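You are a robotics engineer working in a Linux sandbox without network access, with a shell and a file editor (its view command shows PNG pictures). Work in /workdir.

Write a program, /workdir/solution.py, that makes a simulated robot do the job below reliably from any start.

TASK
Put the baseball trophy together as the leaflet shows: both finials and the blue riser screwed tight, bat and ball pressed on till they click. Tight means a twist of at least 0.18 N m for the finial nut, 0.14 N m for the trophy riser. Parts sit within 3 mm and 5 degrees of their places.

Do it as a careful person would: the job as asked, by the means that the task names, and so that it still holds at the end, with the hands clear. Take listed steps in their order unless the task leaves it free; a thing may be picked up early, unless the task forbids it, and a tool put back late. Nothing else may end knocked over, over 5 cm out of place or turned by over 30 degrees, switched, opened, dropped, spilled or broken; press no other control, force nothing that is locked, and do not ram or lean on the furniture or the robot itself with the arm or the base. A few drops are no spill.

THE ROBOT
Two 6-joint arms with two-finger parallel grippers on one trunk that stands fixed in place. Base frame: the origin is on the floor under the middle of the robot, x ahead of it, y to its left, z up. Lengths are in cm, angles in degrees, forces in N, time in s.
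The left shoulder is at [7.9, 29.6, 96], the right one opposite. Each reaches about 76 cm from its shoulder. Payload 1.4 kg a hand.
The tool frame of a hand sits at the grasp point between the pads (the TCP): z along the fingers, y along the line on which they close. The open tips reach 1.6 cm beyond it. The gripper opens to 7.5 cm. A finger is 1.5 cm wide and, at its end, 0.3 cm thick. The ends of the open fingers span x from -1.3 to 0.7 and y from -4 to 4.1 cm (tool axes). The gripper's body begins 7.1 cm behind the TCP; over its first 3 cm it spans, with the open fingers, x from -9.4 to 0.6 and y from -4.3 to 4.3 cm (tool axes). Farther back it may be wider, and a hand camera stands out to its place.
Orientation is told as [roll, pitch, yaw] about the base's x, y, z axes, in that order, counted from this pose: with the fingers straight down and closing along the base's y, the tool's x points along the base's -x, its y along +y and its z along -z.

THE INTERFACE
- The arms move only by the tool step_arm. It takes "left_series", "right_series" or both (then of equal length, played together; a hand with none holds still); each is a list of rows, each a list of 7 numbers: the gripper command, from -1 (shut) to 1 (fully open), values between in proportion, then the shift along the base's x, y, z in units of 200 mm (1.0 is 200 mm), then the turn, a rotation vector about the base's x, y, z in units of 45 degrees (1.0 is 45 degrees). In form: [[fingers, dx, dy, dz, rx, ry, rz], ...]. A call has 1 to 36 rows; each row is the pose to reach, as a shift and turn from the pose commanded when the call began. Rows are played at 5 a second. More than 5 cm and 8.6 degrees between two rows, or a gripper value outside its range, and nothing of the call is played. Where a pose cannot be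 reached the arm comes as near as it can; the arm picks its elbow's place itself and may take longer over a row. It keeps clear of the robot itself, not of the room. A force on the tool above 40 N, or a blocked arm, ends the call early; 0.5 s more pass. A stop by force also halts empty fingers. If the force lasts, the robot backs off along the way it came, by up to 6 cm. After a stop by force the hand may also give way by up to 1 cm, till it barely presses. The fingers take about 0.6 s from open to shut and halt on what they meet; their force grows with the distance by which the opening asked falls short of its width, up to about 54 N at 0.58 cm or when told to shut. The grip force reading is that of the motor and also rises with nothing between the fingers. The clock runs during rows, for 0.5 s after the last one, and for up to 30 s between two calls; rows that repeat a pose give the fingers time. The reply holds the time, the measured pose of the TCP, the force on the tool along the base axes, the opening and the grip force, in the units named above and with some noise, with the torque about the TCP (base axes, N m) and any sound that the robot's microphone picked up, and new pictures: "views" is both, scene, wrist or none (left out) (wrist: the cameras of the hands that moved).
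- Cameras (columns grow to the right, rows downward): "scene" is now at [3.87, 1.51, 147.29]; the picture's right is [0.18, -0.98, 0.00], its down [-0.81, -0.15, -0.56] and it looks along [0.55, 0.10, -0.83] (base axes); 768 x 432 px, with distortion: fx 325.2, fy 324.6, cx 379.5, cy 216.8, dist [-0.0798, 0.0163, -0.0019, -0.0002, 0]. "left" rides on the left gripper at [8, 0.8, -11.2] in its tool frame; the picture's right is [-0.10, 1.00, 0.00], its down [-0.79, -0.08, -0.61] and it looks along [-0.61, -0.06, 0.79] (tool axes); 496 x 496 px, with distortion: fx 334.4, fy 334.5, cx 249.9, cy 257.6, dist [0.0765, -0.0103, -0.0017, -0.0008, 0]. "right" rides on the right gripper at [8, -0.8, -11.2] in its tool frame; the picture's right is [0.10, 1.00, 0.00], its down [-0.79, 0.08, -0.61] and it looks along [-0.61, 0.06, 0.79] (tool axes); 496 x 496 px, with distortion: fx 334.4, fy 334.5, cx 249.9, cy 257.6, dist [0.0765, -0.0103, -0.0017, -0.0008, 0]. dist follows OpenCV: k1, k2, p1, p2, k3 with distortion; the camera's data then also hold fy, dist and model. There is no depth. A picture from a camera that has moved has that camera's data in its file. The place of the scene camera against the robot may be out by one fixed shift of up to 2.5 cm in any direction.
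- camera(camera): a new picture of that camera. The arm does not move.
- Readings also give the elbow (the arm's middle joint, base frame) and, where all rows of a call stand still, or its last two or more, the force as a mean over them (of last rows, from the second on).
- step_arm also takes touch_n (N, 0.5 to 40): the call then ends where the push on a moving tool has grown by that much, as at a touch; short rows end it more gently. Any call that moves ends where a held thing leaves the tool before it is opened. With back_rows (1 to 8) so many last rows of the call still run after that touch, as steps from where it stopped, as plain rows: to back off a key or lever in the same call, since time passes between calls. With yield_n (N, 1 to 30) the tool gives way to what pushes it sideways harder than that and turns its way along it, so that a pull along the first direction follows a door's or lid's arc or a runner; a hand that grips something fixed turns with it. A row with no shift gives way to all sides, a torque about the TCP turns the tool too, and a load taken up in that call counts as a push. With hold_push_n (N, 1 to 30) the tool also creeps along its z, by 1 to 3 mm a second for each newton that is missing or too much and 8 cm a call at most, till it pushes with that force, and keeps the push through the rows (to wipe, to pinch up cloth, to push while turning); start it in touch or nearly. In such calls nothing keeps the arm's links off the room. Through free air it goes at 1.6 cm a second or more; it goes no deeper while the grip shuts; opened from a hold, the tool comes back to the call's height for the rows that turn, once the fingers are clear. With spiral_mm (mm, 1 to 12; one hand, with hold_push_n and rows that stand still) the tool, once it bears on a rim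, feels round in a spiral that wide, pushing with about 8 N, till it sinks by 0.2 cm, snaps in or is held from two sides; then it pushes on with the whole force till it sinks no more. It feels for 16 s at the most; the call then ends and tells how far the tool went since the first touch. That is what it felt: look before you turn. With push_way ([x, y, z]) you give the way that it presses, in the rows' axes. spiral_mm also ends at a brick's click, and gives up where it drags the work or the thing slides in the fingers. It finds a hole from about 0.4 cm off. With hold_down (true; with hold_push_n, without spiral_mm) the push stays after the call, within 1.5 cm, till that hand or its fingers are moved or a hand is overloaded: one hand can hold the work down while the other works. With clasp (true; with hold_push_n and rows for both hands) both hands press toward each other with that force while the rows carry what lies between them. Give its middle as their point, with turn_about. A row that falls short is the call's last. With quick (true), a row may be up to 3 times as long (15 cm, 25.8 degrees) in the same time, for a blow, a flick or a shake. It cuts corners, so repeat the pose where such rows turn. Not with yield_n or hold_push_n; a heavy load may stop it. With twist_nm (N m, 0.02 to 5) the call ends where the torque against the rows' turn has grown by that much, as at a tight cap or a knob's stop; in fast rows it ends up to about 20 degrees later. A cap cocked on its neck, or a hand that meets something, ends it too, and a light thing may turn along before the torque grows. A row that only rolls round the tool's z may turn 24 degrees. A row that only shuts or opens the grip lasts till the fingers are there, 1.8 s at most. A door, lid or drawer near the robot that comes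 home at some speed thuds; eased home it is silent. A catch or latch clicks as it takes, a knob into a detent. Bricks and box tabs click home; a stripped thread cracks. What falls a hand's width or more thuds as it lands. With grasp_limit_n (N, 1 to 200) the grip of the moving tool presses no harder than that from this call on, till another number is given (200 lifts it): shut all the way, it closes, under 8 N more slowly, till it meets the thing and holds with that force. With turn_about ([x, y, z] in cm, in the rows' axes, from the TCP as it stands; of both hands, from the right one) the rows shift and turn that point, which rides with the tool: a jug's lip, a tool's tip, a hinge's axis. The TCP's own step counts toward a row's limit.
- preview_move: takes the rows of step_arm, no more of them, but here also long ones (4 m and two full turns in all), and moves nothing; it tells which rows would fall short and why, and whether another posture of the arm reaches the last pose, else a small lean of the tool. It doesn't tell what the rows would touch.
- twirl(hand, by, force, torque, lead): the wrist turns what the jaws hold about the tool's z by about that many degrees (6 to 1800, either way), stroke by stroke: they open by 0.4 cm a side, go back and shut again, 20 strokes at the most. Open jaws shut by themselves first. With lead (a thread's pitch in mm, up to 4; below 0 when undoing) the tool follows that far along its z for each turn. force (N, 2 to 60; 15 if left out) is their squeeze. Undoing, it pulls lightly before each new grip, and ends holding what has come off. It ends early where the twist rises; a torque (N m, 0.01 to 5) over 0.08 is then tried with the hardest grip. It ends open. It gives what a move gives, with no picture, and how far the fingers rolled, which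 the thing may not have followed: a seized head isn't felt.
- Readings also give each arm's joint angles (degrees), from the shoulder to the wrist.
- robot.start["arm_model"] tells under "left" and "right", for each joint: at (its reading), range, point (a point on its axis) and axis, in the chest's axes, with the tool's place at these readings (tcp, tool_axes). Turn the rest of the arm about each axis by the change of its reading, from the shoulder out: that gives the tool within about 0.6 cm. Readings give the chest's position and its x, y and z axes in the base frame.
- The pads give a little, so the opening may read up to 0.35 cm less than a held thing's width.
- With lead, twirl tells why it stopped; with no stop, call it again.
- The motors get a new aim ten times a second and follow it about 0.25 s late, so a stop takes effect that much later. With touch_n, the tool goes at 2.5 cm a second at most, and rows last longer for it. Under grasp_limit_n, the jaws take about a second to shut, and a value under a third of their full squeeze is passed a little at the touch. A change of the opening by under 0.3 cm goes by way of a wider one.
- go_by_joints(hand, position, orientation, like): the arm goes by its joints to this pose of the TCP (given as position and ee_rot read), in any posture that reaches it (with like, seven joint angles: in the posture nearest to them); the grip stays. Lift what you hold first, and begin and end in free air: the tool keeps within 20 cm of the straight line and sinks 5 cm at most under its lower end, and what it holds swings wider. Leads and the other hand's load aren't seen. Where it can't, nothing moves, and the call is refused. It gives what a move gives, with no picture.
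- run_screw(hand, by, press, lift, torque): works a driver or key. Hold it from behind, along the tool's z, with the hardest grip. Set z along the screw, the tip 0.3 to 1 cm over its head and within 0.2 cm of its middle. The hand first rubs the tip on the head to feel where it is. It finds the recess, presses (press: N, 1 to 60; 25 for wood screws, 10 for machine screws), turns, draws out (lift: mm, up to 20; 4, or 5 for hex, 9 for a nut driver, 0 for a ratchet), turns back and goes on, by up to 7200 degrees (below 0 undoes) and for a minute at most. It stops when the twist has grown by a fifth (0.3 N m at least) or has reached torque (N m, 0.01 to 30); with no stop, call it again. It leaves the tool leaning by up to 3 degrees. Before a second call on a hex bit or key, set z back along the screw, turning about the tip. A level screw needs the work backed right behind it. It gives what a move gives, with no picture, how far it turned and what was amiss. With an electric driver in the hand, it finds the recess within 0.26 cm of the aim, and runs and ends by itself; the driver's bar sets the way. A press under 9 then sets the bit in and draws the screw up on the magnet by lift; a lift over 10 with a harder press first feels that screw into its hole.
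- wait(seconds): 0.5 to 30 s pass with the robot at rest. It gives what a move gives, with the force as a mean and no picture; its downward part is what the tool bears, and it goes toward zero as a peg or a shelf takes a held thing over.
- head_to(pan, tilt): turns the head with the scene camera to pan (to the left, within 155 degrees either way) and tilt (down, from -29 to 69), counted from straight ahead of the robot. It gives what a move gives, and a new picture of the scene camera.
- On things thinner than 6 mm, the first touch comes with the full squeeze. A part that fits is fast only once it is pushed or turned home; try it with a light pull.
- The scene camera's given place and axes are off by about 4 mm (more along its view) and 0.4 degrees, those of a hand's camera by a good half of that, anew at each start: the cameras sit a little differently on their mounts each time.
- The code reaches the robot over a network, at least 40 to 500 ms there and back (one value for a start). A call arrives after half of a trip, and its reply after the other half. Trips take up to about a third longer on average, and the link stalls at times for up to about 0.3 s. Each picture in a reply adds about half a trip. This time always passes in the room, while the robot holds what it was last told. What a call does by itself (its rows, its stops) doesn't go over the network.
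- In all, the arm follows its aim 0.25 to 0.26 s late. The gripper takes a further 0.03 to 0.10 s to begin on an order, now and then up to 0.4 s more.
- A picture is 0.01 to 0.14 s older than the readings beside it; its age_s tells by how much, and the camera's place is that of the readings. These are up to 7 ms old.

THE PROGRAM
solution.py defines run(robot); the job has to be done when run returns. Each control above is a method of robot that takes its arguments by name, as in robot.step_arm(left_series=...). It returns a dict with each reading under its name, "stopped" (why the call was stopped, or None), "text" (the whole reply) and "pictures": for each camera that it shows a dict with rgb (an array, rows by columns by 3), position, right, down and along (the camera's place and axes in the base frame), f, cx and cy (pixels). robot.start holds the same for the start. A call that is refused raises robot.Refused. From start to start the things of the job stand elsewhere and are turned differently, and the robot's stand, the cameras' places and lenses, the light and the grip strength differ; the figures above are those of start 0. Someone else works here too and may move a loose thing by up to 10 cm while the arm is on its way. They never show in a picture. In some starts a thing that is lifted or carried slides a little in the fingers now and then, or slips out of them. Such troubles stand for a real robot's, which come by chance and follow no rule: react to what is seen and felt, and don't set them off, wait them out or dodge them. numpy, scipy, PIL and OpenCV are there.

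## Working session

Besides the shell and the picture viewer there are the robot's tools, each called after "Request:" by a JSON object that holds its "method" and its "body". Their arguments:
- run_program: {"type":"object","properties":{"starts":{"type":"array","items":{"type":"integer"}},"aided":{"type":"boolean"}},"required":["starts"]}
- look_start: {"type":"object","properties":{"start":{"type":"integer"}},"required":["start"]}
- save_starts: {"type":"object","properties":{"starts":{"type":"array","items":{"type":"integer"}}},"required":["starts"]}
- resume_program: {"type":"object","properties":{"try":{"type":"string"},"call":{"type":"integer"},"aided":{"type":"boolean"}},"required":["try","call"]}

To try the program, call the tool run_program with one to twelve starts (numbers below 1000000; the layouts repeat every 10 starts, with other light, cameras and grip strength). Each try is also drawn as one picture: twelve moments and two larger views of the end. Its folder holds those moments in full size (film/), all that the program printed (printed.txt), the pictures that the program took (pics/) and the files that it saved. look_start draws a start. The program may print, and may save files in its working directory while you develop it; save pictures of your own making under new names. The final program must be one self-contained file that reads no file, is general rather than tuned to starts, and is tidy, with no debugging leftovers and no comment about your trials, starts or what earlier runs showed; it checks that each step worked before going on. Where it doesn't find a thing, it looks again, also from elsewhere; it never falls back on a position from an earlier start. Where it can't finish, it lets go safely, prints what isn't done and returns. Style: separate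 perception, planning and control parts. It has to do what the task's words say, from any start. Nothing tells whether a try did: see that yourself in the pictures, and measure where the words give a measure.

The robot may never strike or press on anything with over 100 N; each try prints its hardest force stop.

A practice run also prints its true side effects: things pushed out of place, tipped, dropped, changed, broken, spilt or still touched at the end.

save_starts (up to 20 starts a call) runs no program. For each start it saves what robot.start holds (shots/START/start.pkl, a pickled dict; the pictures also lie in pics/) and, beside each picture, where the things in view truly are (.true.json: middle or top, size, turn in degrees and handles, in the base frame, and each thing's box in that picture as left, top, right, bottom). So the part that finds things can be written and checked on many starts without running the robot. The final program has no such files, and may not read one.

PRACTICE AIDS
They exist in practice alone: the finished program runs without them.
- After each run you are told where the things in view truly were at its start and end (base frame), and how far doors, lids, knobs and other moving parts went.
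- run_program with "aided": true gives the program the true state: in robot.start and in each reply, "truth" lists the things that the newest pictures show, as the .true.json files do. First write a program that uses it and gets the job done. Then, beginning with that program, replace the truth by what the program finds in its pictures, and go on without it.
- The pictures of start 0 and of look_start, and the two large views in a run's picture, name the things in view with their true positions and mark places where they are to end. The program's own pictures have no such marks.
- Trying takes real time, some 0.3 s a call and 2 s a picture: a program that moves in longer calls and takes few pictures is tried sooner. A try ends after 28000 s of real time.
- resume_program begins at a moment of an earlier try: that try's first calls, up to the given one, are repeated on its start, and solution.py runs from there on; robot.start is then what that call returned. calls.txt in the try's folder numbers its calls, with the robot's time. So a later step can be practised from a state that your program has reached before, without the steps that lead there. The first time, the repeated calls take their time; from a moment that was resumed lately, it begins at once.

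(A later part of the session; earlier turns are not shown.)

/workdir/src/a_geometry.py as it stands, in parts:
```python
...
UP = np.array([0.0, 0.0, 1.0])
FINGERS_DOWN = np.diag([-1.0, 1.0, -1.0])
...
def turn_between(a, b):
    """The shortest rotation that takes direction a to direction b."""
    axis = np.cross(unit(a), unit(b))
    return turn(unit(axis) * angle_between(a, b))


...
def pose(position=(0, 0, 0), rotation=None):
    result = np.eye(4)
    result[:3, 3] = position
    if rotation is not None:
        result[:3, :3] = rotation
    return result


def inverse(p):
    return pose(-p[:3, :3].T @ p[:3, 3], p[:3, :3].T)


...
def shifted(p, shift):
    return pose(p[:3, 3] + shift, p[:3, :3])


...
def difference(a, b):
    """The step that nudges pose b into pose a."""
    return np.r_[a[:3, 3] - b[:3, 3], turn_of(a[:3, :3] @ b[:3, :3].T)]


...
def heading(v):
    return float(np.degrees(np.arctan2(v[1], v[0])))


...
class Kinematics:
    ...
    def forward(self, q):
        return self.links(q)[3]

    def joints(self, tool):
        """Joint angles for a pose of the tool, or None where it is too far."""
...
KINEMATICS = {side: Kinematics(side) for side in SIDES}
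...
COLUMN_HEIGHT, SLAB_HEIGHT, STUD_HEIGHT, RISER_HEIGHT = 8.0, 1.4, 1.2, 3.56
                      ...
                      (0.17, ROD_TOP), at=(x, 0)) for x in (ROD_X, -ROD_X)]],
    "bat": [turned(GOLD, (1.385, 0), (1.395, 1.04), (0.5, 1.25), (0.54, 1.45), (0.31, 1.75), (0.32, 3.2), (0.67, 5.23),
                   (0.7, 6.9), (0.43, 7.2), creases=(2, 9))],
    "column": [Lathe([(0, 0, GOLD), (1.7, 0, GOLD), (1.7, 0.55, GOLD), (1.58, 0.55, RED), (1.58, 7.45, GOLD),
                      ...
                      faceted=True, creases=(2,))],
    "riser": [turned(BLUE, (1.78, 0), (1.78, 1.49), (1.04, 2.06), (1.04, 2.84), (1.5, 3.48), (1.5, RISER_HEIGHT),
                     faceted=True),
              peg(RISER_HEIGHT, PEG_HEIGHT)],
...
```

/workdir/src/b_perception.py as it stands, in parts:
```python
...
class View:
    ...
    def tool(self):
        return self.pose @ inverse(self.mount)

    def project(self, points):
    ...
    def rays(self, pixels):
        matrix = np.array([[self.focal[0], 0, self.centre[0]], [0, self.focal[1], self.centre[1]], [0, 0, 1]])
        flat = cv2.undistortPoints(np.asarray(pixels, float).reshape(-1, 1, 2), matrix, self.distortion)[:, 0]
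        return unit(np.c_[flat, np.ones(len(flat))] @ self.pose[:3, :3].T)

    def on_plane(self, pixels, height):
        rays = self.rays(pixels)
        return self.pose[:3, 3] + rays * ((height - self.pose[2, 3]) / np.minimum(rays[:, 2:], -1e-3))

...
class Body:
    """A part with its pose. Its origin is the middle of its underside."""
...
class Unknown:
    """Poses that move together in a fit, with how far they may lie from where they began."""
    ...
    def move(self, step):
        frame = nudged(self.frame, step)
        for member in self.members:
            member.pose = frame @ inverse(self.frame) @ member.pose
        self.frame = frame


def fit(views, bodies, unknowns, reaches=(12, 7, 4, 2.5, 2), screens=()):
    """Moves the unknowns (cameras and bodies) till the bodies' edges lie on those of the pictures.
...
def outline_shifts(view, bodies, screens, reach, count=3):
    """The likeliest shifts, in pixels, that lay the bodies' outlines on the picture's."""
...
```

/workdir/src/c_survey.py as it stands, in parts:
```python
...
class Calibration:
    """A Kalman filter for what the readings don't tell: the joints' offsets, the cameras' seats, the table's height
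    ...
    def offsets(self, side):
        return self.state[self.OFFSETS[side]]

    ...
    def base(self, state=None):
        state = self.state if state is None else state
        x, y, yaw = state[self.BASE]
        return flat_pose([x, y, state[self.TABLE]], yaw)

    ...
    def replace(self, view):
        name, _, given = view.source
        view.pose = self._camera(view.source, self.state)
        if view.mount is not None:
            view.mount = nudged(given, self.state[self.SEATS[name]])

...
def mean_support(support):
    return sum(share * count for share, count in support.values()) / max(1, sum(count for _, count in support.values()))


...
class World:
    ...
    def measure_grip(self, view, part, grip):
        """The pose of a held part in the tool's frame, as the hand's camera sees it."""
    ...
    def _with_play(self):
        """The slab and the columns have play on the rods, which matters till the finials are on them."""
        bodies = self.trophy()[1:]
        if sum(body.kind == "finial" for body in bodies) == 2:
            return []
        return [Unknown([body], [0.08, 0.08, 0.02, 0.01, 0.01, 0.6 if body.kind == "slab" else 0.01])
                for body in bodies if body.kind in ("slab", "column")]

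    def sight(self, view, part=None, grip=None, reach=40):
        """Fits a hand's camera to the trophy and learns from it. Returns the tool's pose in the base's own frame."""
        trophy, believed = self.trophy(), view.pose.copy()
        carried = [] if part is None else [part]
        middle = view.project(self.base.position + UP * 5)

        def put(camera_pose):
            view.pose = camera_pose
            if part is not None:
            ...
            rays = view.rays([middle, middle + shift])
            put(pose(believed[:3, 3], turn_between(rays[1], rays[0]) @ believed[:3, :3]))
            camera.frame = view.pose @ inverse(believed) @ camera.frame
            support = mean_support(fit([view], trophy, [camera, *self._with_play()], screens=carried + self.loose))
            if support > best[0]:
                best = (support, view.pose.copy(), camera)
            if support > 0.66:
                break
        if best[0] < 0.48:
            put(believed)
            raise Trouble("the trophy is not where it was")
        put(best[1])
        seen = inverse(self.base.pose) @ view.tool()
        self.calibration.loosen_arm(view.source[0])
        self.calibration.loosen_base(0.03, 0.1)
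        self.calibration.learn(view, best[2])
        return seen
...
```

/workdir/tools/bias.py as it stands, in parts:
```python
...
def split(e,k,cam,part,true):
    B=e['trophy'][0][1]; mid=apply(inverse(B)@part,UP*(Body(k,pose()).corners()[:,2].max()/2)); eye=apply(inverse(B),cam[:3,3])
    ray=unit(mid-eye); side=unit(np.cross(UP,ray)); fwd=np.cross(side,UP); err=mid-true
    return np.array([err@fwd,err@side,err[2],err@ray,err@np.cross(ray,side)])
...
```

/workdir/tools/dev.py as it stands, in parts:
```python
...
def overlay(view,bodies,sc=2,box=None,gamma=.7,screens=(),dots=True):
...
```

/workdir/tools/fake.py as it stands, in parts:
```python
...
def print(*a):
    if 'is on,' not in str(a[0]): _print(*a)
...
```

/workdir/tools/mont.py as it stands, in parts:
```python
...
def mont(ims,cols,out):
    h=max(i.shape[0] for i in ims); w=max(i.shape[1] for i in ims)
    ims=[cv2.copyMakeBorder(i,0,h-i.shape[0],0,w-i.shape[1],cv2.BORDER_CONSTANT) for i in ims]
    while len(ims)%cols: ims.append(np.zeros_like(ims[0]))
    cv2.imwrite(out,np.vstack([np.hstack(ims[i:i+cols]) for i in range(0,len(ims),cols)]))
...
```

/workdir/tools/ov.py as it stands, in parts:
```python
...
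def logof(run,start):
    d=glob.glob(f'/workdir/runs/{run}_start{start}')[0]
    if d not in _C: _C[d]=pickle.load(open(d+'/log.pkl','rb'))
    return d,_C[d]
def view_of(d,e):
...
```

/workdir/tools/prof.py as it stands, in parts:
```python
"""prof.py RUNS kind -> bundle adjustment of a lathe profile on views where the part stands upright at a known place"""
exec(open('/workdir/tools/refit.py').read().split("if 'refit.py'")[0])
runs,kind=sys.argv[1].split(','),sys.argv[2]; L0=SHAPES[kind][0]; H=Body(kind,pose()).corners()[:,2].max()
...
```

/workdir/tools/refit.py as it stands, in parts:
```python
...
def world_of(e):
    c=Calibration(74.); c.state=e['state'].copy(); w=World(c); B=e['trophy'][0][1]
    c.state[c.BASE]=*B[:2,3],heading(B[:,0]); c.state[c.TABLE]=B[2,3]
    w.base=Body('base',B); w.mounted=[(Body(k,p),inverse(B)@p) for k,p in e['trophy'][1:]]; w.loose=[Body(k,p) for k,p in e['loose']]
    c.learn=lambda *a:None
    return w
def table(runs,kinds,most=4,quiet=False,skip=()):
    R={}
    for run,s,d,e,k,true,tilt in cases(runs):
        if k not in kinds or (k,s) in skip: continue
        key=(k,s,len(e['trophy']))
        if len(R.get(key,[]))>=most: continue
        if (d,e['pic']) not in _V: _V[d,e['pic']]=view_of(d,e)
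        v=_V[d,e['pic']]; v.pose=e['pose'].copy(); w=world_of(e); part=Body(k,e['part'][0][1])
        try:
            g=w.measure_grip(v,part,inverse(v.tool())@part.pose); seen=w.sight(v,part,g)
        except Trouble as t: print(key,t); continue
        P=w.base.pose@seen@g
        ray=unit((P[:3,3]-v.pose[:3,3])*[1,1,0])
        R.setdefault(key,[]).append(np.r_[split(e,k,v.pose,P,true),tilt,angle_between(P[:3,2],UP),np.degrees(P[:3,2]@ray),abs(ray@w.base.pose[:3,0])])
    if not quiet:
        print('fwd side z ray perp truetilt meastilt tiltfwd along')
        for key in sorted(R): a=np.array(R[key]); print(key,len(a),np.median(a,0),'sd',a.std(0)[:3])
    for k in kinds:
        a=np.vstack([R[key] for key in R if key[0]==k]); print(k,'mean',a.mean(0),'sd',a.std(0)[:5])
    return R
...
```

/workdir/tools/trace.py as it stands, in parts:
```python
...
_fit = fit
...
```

View /workdir/view/a.png

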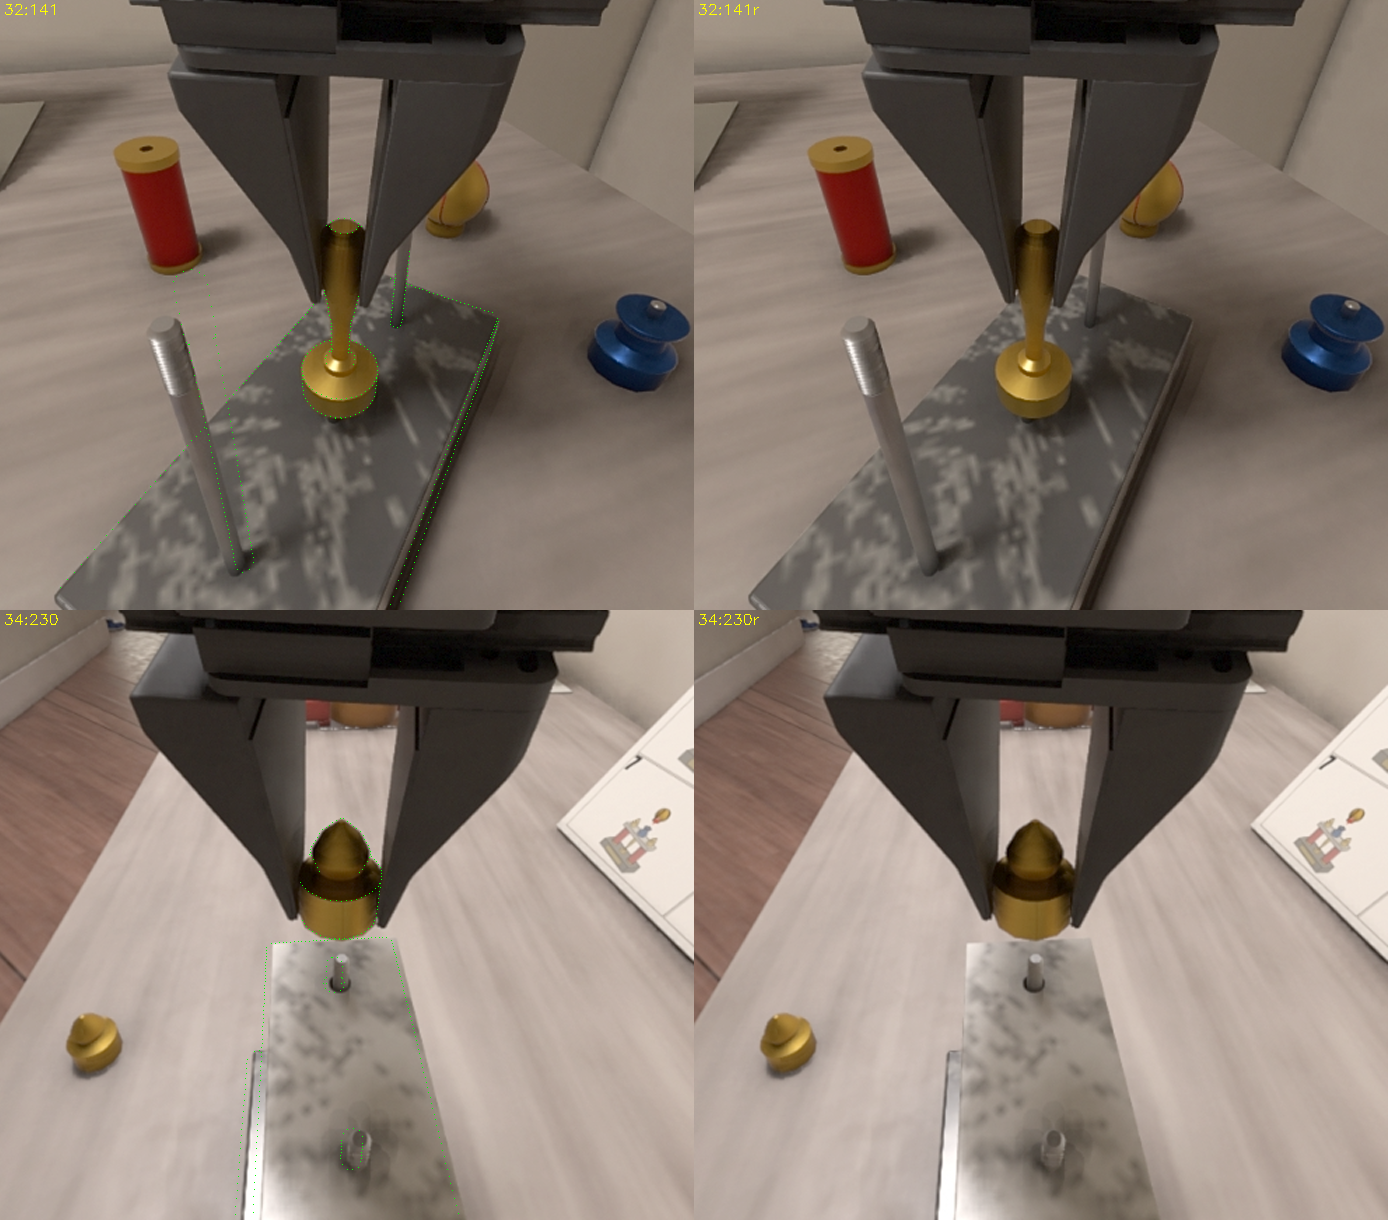

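```bash
cd /workdir && python3 - <<'EOF'
p='src/a_geometry.py'; s=open(p).read()
s=s.replace('''(1.385, 0), (1.395, 1.04), (0.5, 1.25), (0.54, 1.45), (0.31, 1.75), (0.32, 3.2), (0.67, 5.23),
                   (0.7, 6.9), (0.43, 7.2)''','''(1.38, 0), (1.4, 1.03), (0.47, 1.27), (0.57, 1.47), (0.31, 1.75), (0.32, 3.2), (0.67, 5.23),
                   (0.7, 6.9), (0.4, 7.22)''')
s=s.replace('''(1.78, 0), (1.78, 1.49), (1.04, 2.06), (1.04, 2.84), (1.5, 3.48), (1.5, RISER_HEIGHT),
                     faceted=True)''','''(1.75, 0), (1.77, 1.49), (1.03, 2.06), (1.0, 2.88), (1.49, 3.48), (1.49, RISER_HEIGHT),
                     faceted=True, creases=(2, 6))''')
open(p,'w').write(s)
p='src/c_survey.py'; s=open(p).read()
a=s.index('    def sight(self, view'); b=s.index('        if best[0] < 0.48:')
s=s[:a]+'''    def sight(self, view, part=None, grip=None, calibrated=True):
        """Fits a hand's camera to the trophy and learns from it. Returns the tool's pose in the base's own frame."""
        trophy, believed = self.trophy(), view.pose.copy()
        carried = [] if part is None else [part]
        middle = self.base.position + UP * 5

        def put(camera_pose):
            view.pose = camera_pose
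            if part is not None:
                part.pose = view.tool() @ grip

        def guesses():
            """Where the camera may be, how far from that, and how many pixels off."""
            near, wide = ([0.6, 0.6, 0.35, 0.5, 0.5, 1.5], (7, 4, 2.5, 2)), ([2, 2, 2, 5, 5, 5], (12, 7, 4, 2.5, 2))
            if calibrated:
                yield believed, *near
                put(believed)
            pixel = view.project(middle)
            shifts = outline_shifts(view, trophy, trophy + carried, 40 if calibrated else 80, 4)
            moved = [shifted(believed, middle - view.on_plane([pixel + shift], middle[2])[0]) for shift in shifts]
            leant = [pose(believed[:3, 3], turn_between(*view.rays([pixel + shift, pixel])) @ believed[:3, :3])
                     for shift in (0, *shifts)]
            if calibrated:
                yield from ((guess, [0.8, 0.8, 0.35, 0.6, 0.6, 4], wide[1]) for guess in moved)
            yield from ((guess, *wide) for guess in leant)

        best = (0.0, None, None)
        for guess, spread, reaches in guesses():
            put(guess)
            camera = Unknown([view, *carried], spread, origin=view.tool()[:3, 3])
            support = mean_support(fit([view], self.trophy(), [camera, *self._with_play()], reaches, carried + self.loose))
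            support -= 0.03 * calibrated * np.linalg.norm(difference(view.pose, believed)[3:5])
            if support > best[0]:
                best = (support, view.pose.copy(), camera)
            if support > 0.68:
                break
'''+s[b:].replace('best[0] < 0.48','best[0] < 0.45',1)
open(p,'w').write(s)
p='tools/refit.py'; s=open(p).read()
s=s.replace("""v.pose=e['pose'].copy(); w=world_of(e); part=Body(k,e['part'][0][1])
""","""v.pose=e['pose'].copy(); w=world_of(e); part=Body(k,e['part'][0][1]); g0=inverse(v.tool())@part.pose
        LL=_C[d]['log']; i=[id(x) for x in LL].index(id(e)); c0=Calibration(74.); c0.state=LL[i-1]['state']; r=[c[3] for c in _C[d]['calls'] if c[0]==e['pic']][0]; sd=e['side']
        q=KINEMATICS[sd].joints(pose(r[sd+'_position'],Rotation.from_euler('xyz',r[sd+'_ee_rot'],degrees=True).as_matrix()@FINGERS_DOWN))
        v.pose=w.base.pose@inverse(c0.base())@KINEMATICS[sd].forward(q+c0.offsets(sd))@e['mount']; p0=v.pose.copy(); _SUP.clear()
""").replace("g=w.measure_grip(v,part,inverse(v.tool())@part.pose); seen=w.sight(v,part,g)","g=w.measure_grip(v,part,g0); _SUP.clear(); seen=w.sight(v,part,g)")
s=s.replace("abs(ray@w.base.pose[:3,0])])","abs(ray@w.base.pose[:3,0]),max(_SUP),len(_SUP),np.linalg.norm(difference(v.pose,p0)[3:5])])").replace("tiltfwd along","tiltfwd along sup n dtilt")
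s=s.replace("_V={}","_V={}; _SUP=[]; _fit=fit\ndef fit(*a,**k):\n    s=_fit(*a,**k); _SUP.append(mean_support(s)); return s")
open(p,'w').write(s)
EOF
(timeout 500 python3 tools/refit.py 023 column,slab 3 > /tmp/a.txt &  timeout 400 python3 tools/refit.py 023 finial,bat 3; wait); cat /tmp/a.txt
```

```text
fwd side z ray perp truetilt meastilt tiltfwd along sup n dtilt
('bat', '31', 1) 3 [-0.1  -0.03  0.02 -0.09 -0.05  1.    1.09 -1.09  1.    0.85  1.    0.16] sd [0.01 0.   0.01]
('bat', '32', 1) 3 [-0.35  0.26 -0.04 -0.19 -0.24  1.    0.96 -0.11  0.88  0.65 10.    0.98] sd [0.02 0.03 0.08]
('bat', '34', 1) 3 [ 0.1  -0.04 -0.02  0.09  0.04  2.    1.38 -1.37  1.    0.95  1.    0.28] sd [0.03 0.02 0.02]
('bat', '35', 1) 3 [-0.03  0.02  0.04 -0.05  0.02  1.    0.85 -0.85  1.    0.93  1.    0.29] sd [0.06 0.02 0.02]
('bat', '36', 1) 3 [ 0.06 -0.05  0.05  0.01  0.05  2.    1.08 -1.04  0.03  0.83  1.    0.15] sd [0.03 0.02 0.02]
('bat', '37', 1) 3 [ 0.11 -0.07  0.03  0.06  0.1   2.    1.36 -1.33  0.07  0.81  1.    0.18] sd [0.03 0.   0.  ]
('bat', '39', 1) 3 [ 0.04  0.05  0.03  0.01  0.06  2.    1.09 -1.09  0.23  0.87  1.    0.06] sd [0.02 0.03 0.01]
('finial', '32', 5) 3 [0.09 0.01 0.05 0.06 0.08 3.   3.67 3.66 0.64 0.88 1.   0.13] sd [0.02 0.04 0.03]
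('finial', '32', 6) 1 [-0.04  0.08  0.03 -0.05 -0.01  2.    1.75  1.71  0.27  0.72  1.    0.79] sd [0. 0. 0.]
('finial', '34', 5) 3 [-0.04 -0.06 -0.01 -0.02 -0.01  2.    1.85  1.81  0.99  0.85  1.    0.21] sd [0.03 0.01 0.04]
('finial', '35', 5) 3 [-0.01 -0.    0.02 -0.02  0.02  2.    2.27  2.25  1.    0.97  1.    0.44] sd [0.03 0.01 0.04]
('finial', '36', 5) 3 [-0.04 -0.04 -0.04 -0.02 -0.03  3.    3.12  3.12  0.03  0.89  1.    0.28] sd [0.03 0.01 0.03]
('finial', '36', 6) 3 [0.04 0.07 0.01 0.02 0.02 2.   1.99 1.99 0.23 0.81 1.   0.11] sd [0.02 0.05 0.02]
('finial', '37', 5) 3 [-0.   -0.02 -0.09  0.07 -0.06  2.    1.41  1.36  0.01  0.72  1.    0.32] sd [0.01 0.02 0.02]
('finial', '39', 5) 3 [ 0.06  0.06 -0.01  0.06  0.    3.    2.95  2.95  0.18  0.86  1.    0.2 ] sd [0.01 0.01 0.02]
('finial', '39', 6) 3 [ 0.02 -0.    0.    0.01  0.01  2.    1.66  1.65  0.38  0.79  1.    0.11] sd [0.01 0.   0.03]
finial mean [ 0.01  0.01 -0.    0.01  0.    2.16  2.3   2.27  0.43  0.84  1.    0.25] sd [0.05 0.05 0.05 0.05 0.05]
bat mean [-0.02  0.02  0.02 -0.02 -0.    1.48  1.14 -1.    0.6   0.84  2.33  0.38] sd [0.15 0.11 0.05 0.1  0.12]
fwd side z ray perp truetilt meastilt tiltfwd along sup n dtilt
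('column', '31', 2) 3 [-0.03 -0.03  0.03 -0.05  0.    0.    0.37 -0.36  1.    0.93  1.    0.19] sd [0.07 0.04 0.02]
('column', '32', 2) 3 [ 0.    0.02 -0.01  0.   -0.01  1.    0.27 -0.16  0.58  0.79  1.    0.39] sd [0.01 0.02 0.02]
('column', '32', 3) 3 [-0.03  0.03  0.06 -0.09  0.    1.    0.38 -0.06  0.55  0.83  1.    0.1 ] sd [0.02 0.02 0.05]
('column', '34', 2) 3 [0.1  0.01 0.09 0.14 0.14 1.   1.41 0.14 0.9  0.98 1.   0.32] sd [0.06 0.01 0.12]
('column', '34', 3) 3 [ 0.18 -0.02  0.01  0.09  0.11  1.    0.55  0.21  0.98  0.87  1.    0.2 ] sd [0.08 0.02 0.05]
('column', '35', 2) 3 [ 0.01 -0.    0.05  0.    0.07  0.    0.59 -0.3   0.99  0.97  1.    0.46] sd [0.03 0.02 0.05]
('column', '35', 3) 3 [-0.14  0.09  0.06 -0.12 -0.05  1.    0.47 -0.3   1.    0.85  1.    0.18] sd [0.03 0.03 0.02]
('column', '36', 2) 3 [-0.02 -0.01  0.06 -0.06  0.03  0.    0.41 -0.41  0.18  0.83  1.    0.29] sd [0.02 0.   0.02]
('column', '36', 3) 3 [ 0.01 -0.01  0.08 -0.05  0.07  0.    0.35 -0.34  0.48  0.72  1.    0.11] sd [0.02 0.02 0.05]
('column', '37', 2) 3 [-0.03 -0.06  0.03 -0.04  0.01  0.    0.41 -0.38  0.11  0.83  1.    0.47] sd [0.01 0.02 0.02]
('column', '37', 3) 3 [ 0.01 -0.02  0.08 -0.04  0.07  1.    0.27 -0.13  0.46  0.66 10.    0.26] sd [0.02 0.03 0.03]
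('column', '39', 2) 3 [-0.03  0.04 -0.01 -0.03 -0.    1.    0.35 -0.32  0.07  0.85  1.    0.38] sd [0.03 0.02 0.02]
('column', '39', 3) 3 [-0.01  0.06  0.07 -0.05  0.03  0.    0.44 -0.22  0.3   0.73  1.    0.08] sd [0.04 0.05 0.01]
('slab', '32', 4) 3 [ 0.02  0.06  0.04  0.    0.05  1.    0.89 -0.24  0.44  0.74  1.    0.18] sd [0.02 0.02 0.04]
('slab', '34', 4) 3 [0.08 0.01 0.   0.03 0.06 0.   0.37 0.03 0.1  0.76 1.   0.09] sd [0.02 0.01 0.02]
('slab', '35', 4) 3 [-0.09  0.    0.16 -0.17  0.06  0.    0.37 -0.33  0.9   0.85  1.    0.26] sd [0.01 0.02 0.02]
('slab', '36', 4) 3 [ 0.01 -0.02  0.13 -0.08  0.09  0.    0.54 -0.3   0.08  0.79  1.    0.18] sd [0.03 0.03 0.02]
('slab', '37', 4) 3 [-0.01 -0.04  0.07 -0.08  0.04  1.    1.32 -0.22  0.09  0.73  1.    0.14] sd [0.02 0.03 0.02]
('slab', '39', 4) 3 [-0.05  0.02  0.08 -0.09  0.03  1.    1.02 -0.55  0.32  0.8   1.    0.19] sd [0.02 0.01 0.03]
column mean [ 0.    0.01  0.04 -0.03  0.03  0.54  0.49 -0.24  0.58  0.83  1.69  0.27] sd [0.08 0.04 0.06 0.07 0.07]
slab mean [-0.01  0.01  0.08 -0.06  0.05  1.    1.04  0.01  0.32  0.78  1.    0.19] sd [0.06 0.04 0.05 0.07 0.03]
```

```bash
cd /workdir && cat > tools/t10.py <<'EOF'
exec(open('/workdir/tools/refit.py').read().split("if 'refit.py'")[0])
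d,L=logof('023','32'); e=[e for e in L['log'] if e['pic']==137 and e['what']=='sight'][0]
v=view_of(d,e); w=world_of(e); part=Body('bat',e['part'][0][1]); rng=np.random.default_rng(0); res=[]
print([t for t in e['truth'] if t['name']=='trophy base'], heading(w.base.pose[:,0]))
for i in range(40):
    v.pose=e['pose'].copy(); part.pose=e['part'][0][1].copy()
    u=Unknown([v,part],[1,1,.5,1,1,3],origin=w.base.position); u.move(rng.normal(size=6)*[.4,.4,.2,.7,.7,2])
    s=mean_support(fit([v],w.trophy(),[u],(12,7,4,2.5,2),[part])); res.append((s,difference(u.frame,u.begin),v.pose.copy()))
res.sort(key=lambda r:-r[0])
for r in res[:40:4]: print('%.2f'%r[0],r[1])
v.pose=res[0][2]; a=overlay(v,w.trophy(),2); mont([a],1,'/workdir/view/a.png')
EOF
timeout 200 python3 tools/t10.py; grep -B8 "MOUNT bat" runs/023_start32/trace.txt | cut -c1-170 | head -14
```

```text
[{'name': 'trophy base', 'centre': [40.8, -29.7, 81.0], 'size': [18.0, 8.5, 13.9], 'yaw': 126.0, 'tilt': 0, 'foot_top_z': [74.0, 87.9]}] -48.86059813542931
0.87 [-0.02 -0.08  0.13  1.59  1.38  1.69]
0.86 [-0.02 -0.08  0.13  1.59  1.36  1.69]
0.86 [-0.02 -0.08  0.13  1.59  1.36  1.69]
0.86 [-0.07 -0.1   0.19  1.46  2.08  1.67]
0.66 [ 0.02  0.   -0.02  0.03 -0.17 -0.01]
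0.65 [ 0.   -0.   -0.   -0.01  0.01  0.  ]
0.65 [ 0.02 -0.   -0.02  0.01 -0.18 -0.02]
0.65 [-0.09  0.03  0.08  0.11  0.11  0.2 ]
0.54 [ 0.15  0.14 -0.2  -1.76 -1.81 -2.85]
0.51 [-0.33  0.24  0.16 -0.87 -1.3  -0.83]
 121  334.2    grip [ 1.27 -0.08  6.19] axis [-0.3  -0.   -0.95] moved [-0.   -0.05  0.02] 0.1 [0.86]
 125  343.1   put [42.   -2.   73.87]
 127  351.7   stock table 73.87 base [ 41.1  -30.14] -49 e[-0.3   0.44] [0.73, 0.95] sla[62. 25.]e[-0.64 -0.12] bal[ 54. -44.]e[-0.37  0.01] fin[ 59. -34.]e[-0.5  -0.03] 
 127  351.7 TAKE right bat [42.49 -1.42] lean 16 ease 5.3 spread 4.4
 129  361.2    locate bat [42.43 -1.54 73.76] e[-0.53  0.14] [0.82]
 131  365.0    locate bat [42.26 -1.32 73.75] e[-0.36 -0.08] [0.85]
 132  367.7    settled [ 0.02 -0.02 -0.01  0.04  0.04 -0.11]
 133  369.6   taken width 1.21 grip [1.29 0.   6.09] axis [-0.28 -0.   -0.96]
 134  371.3 MOUNT bat
```

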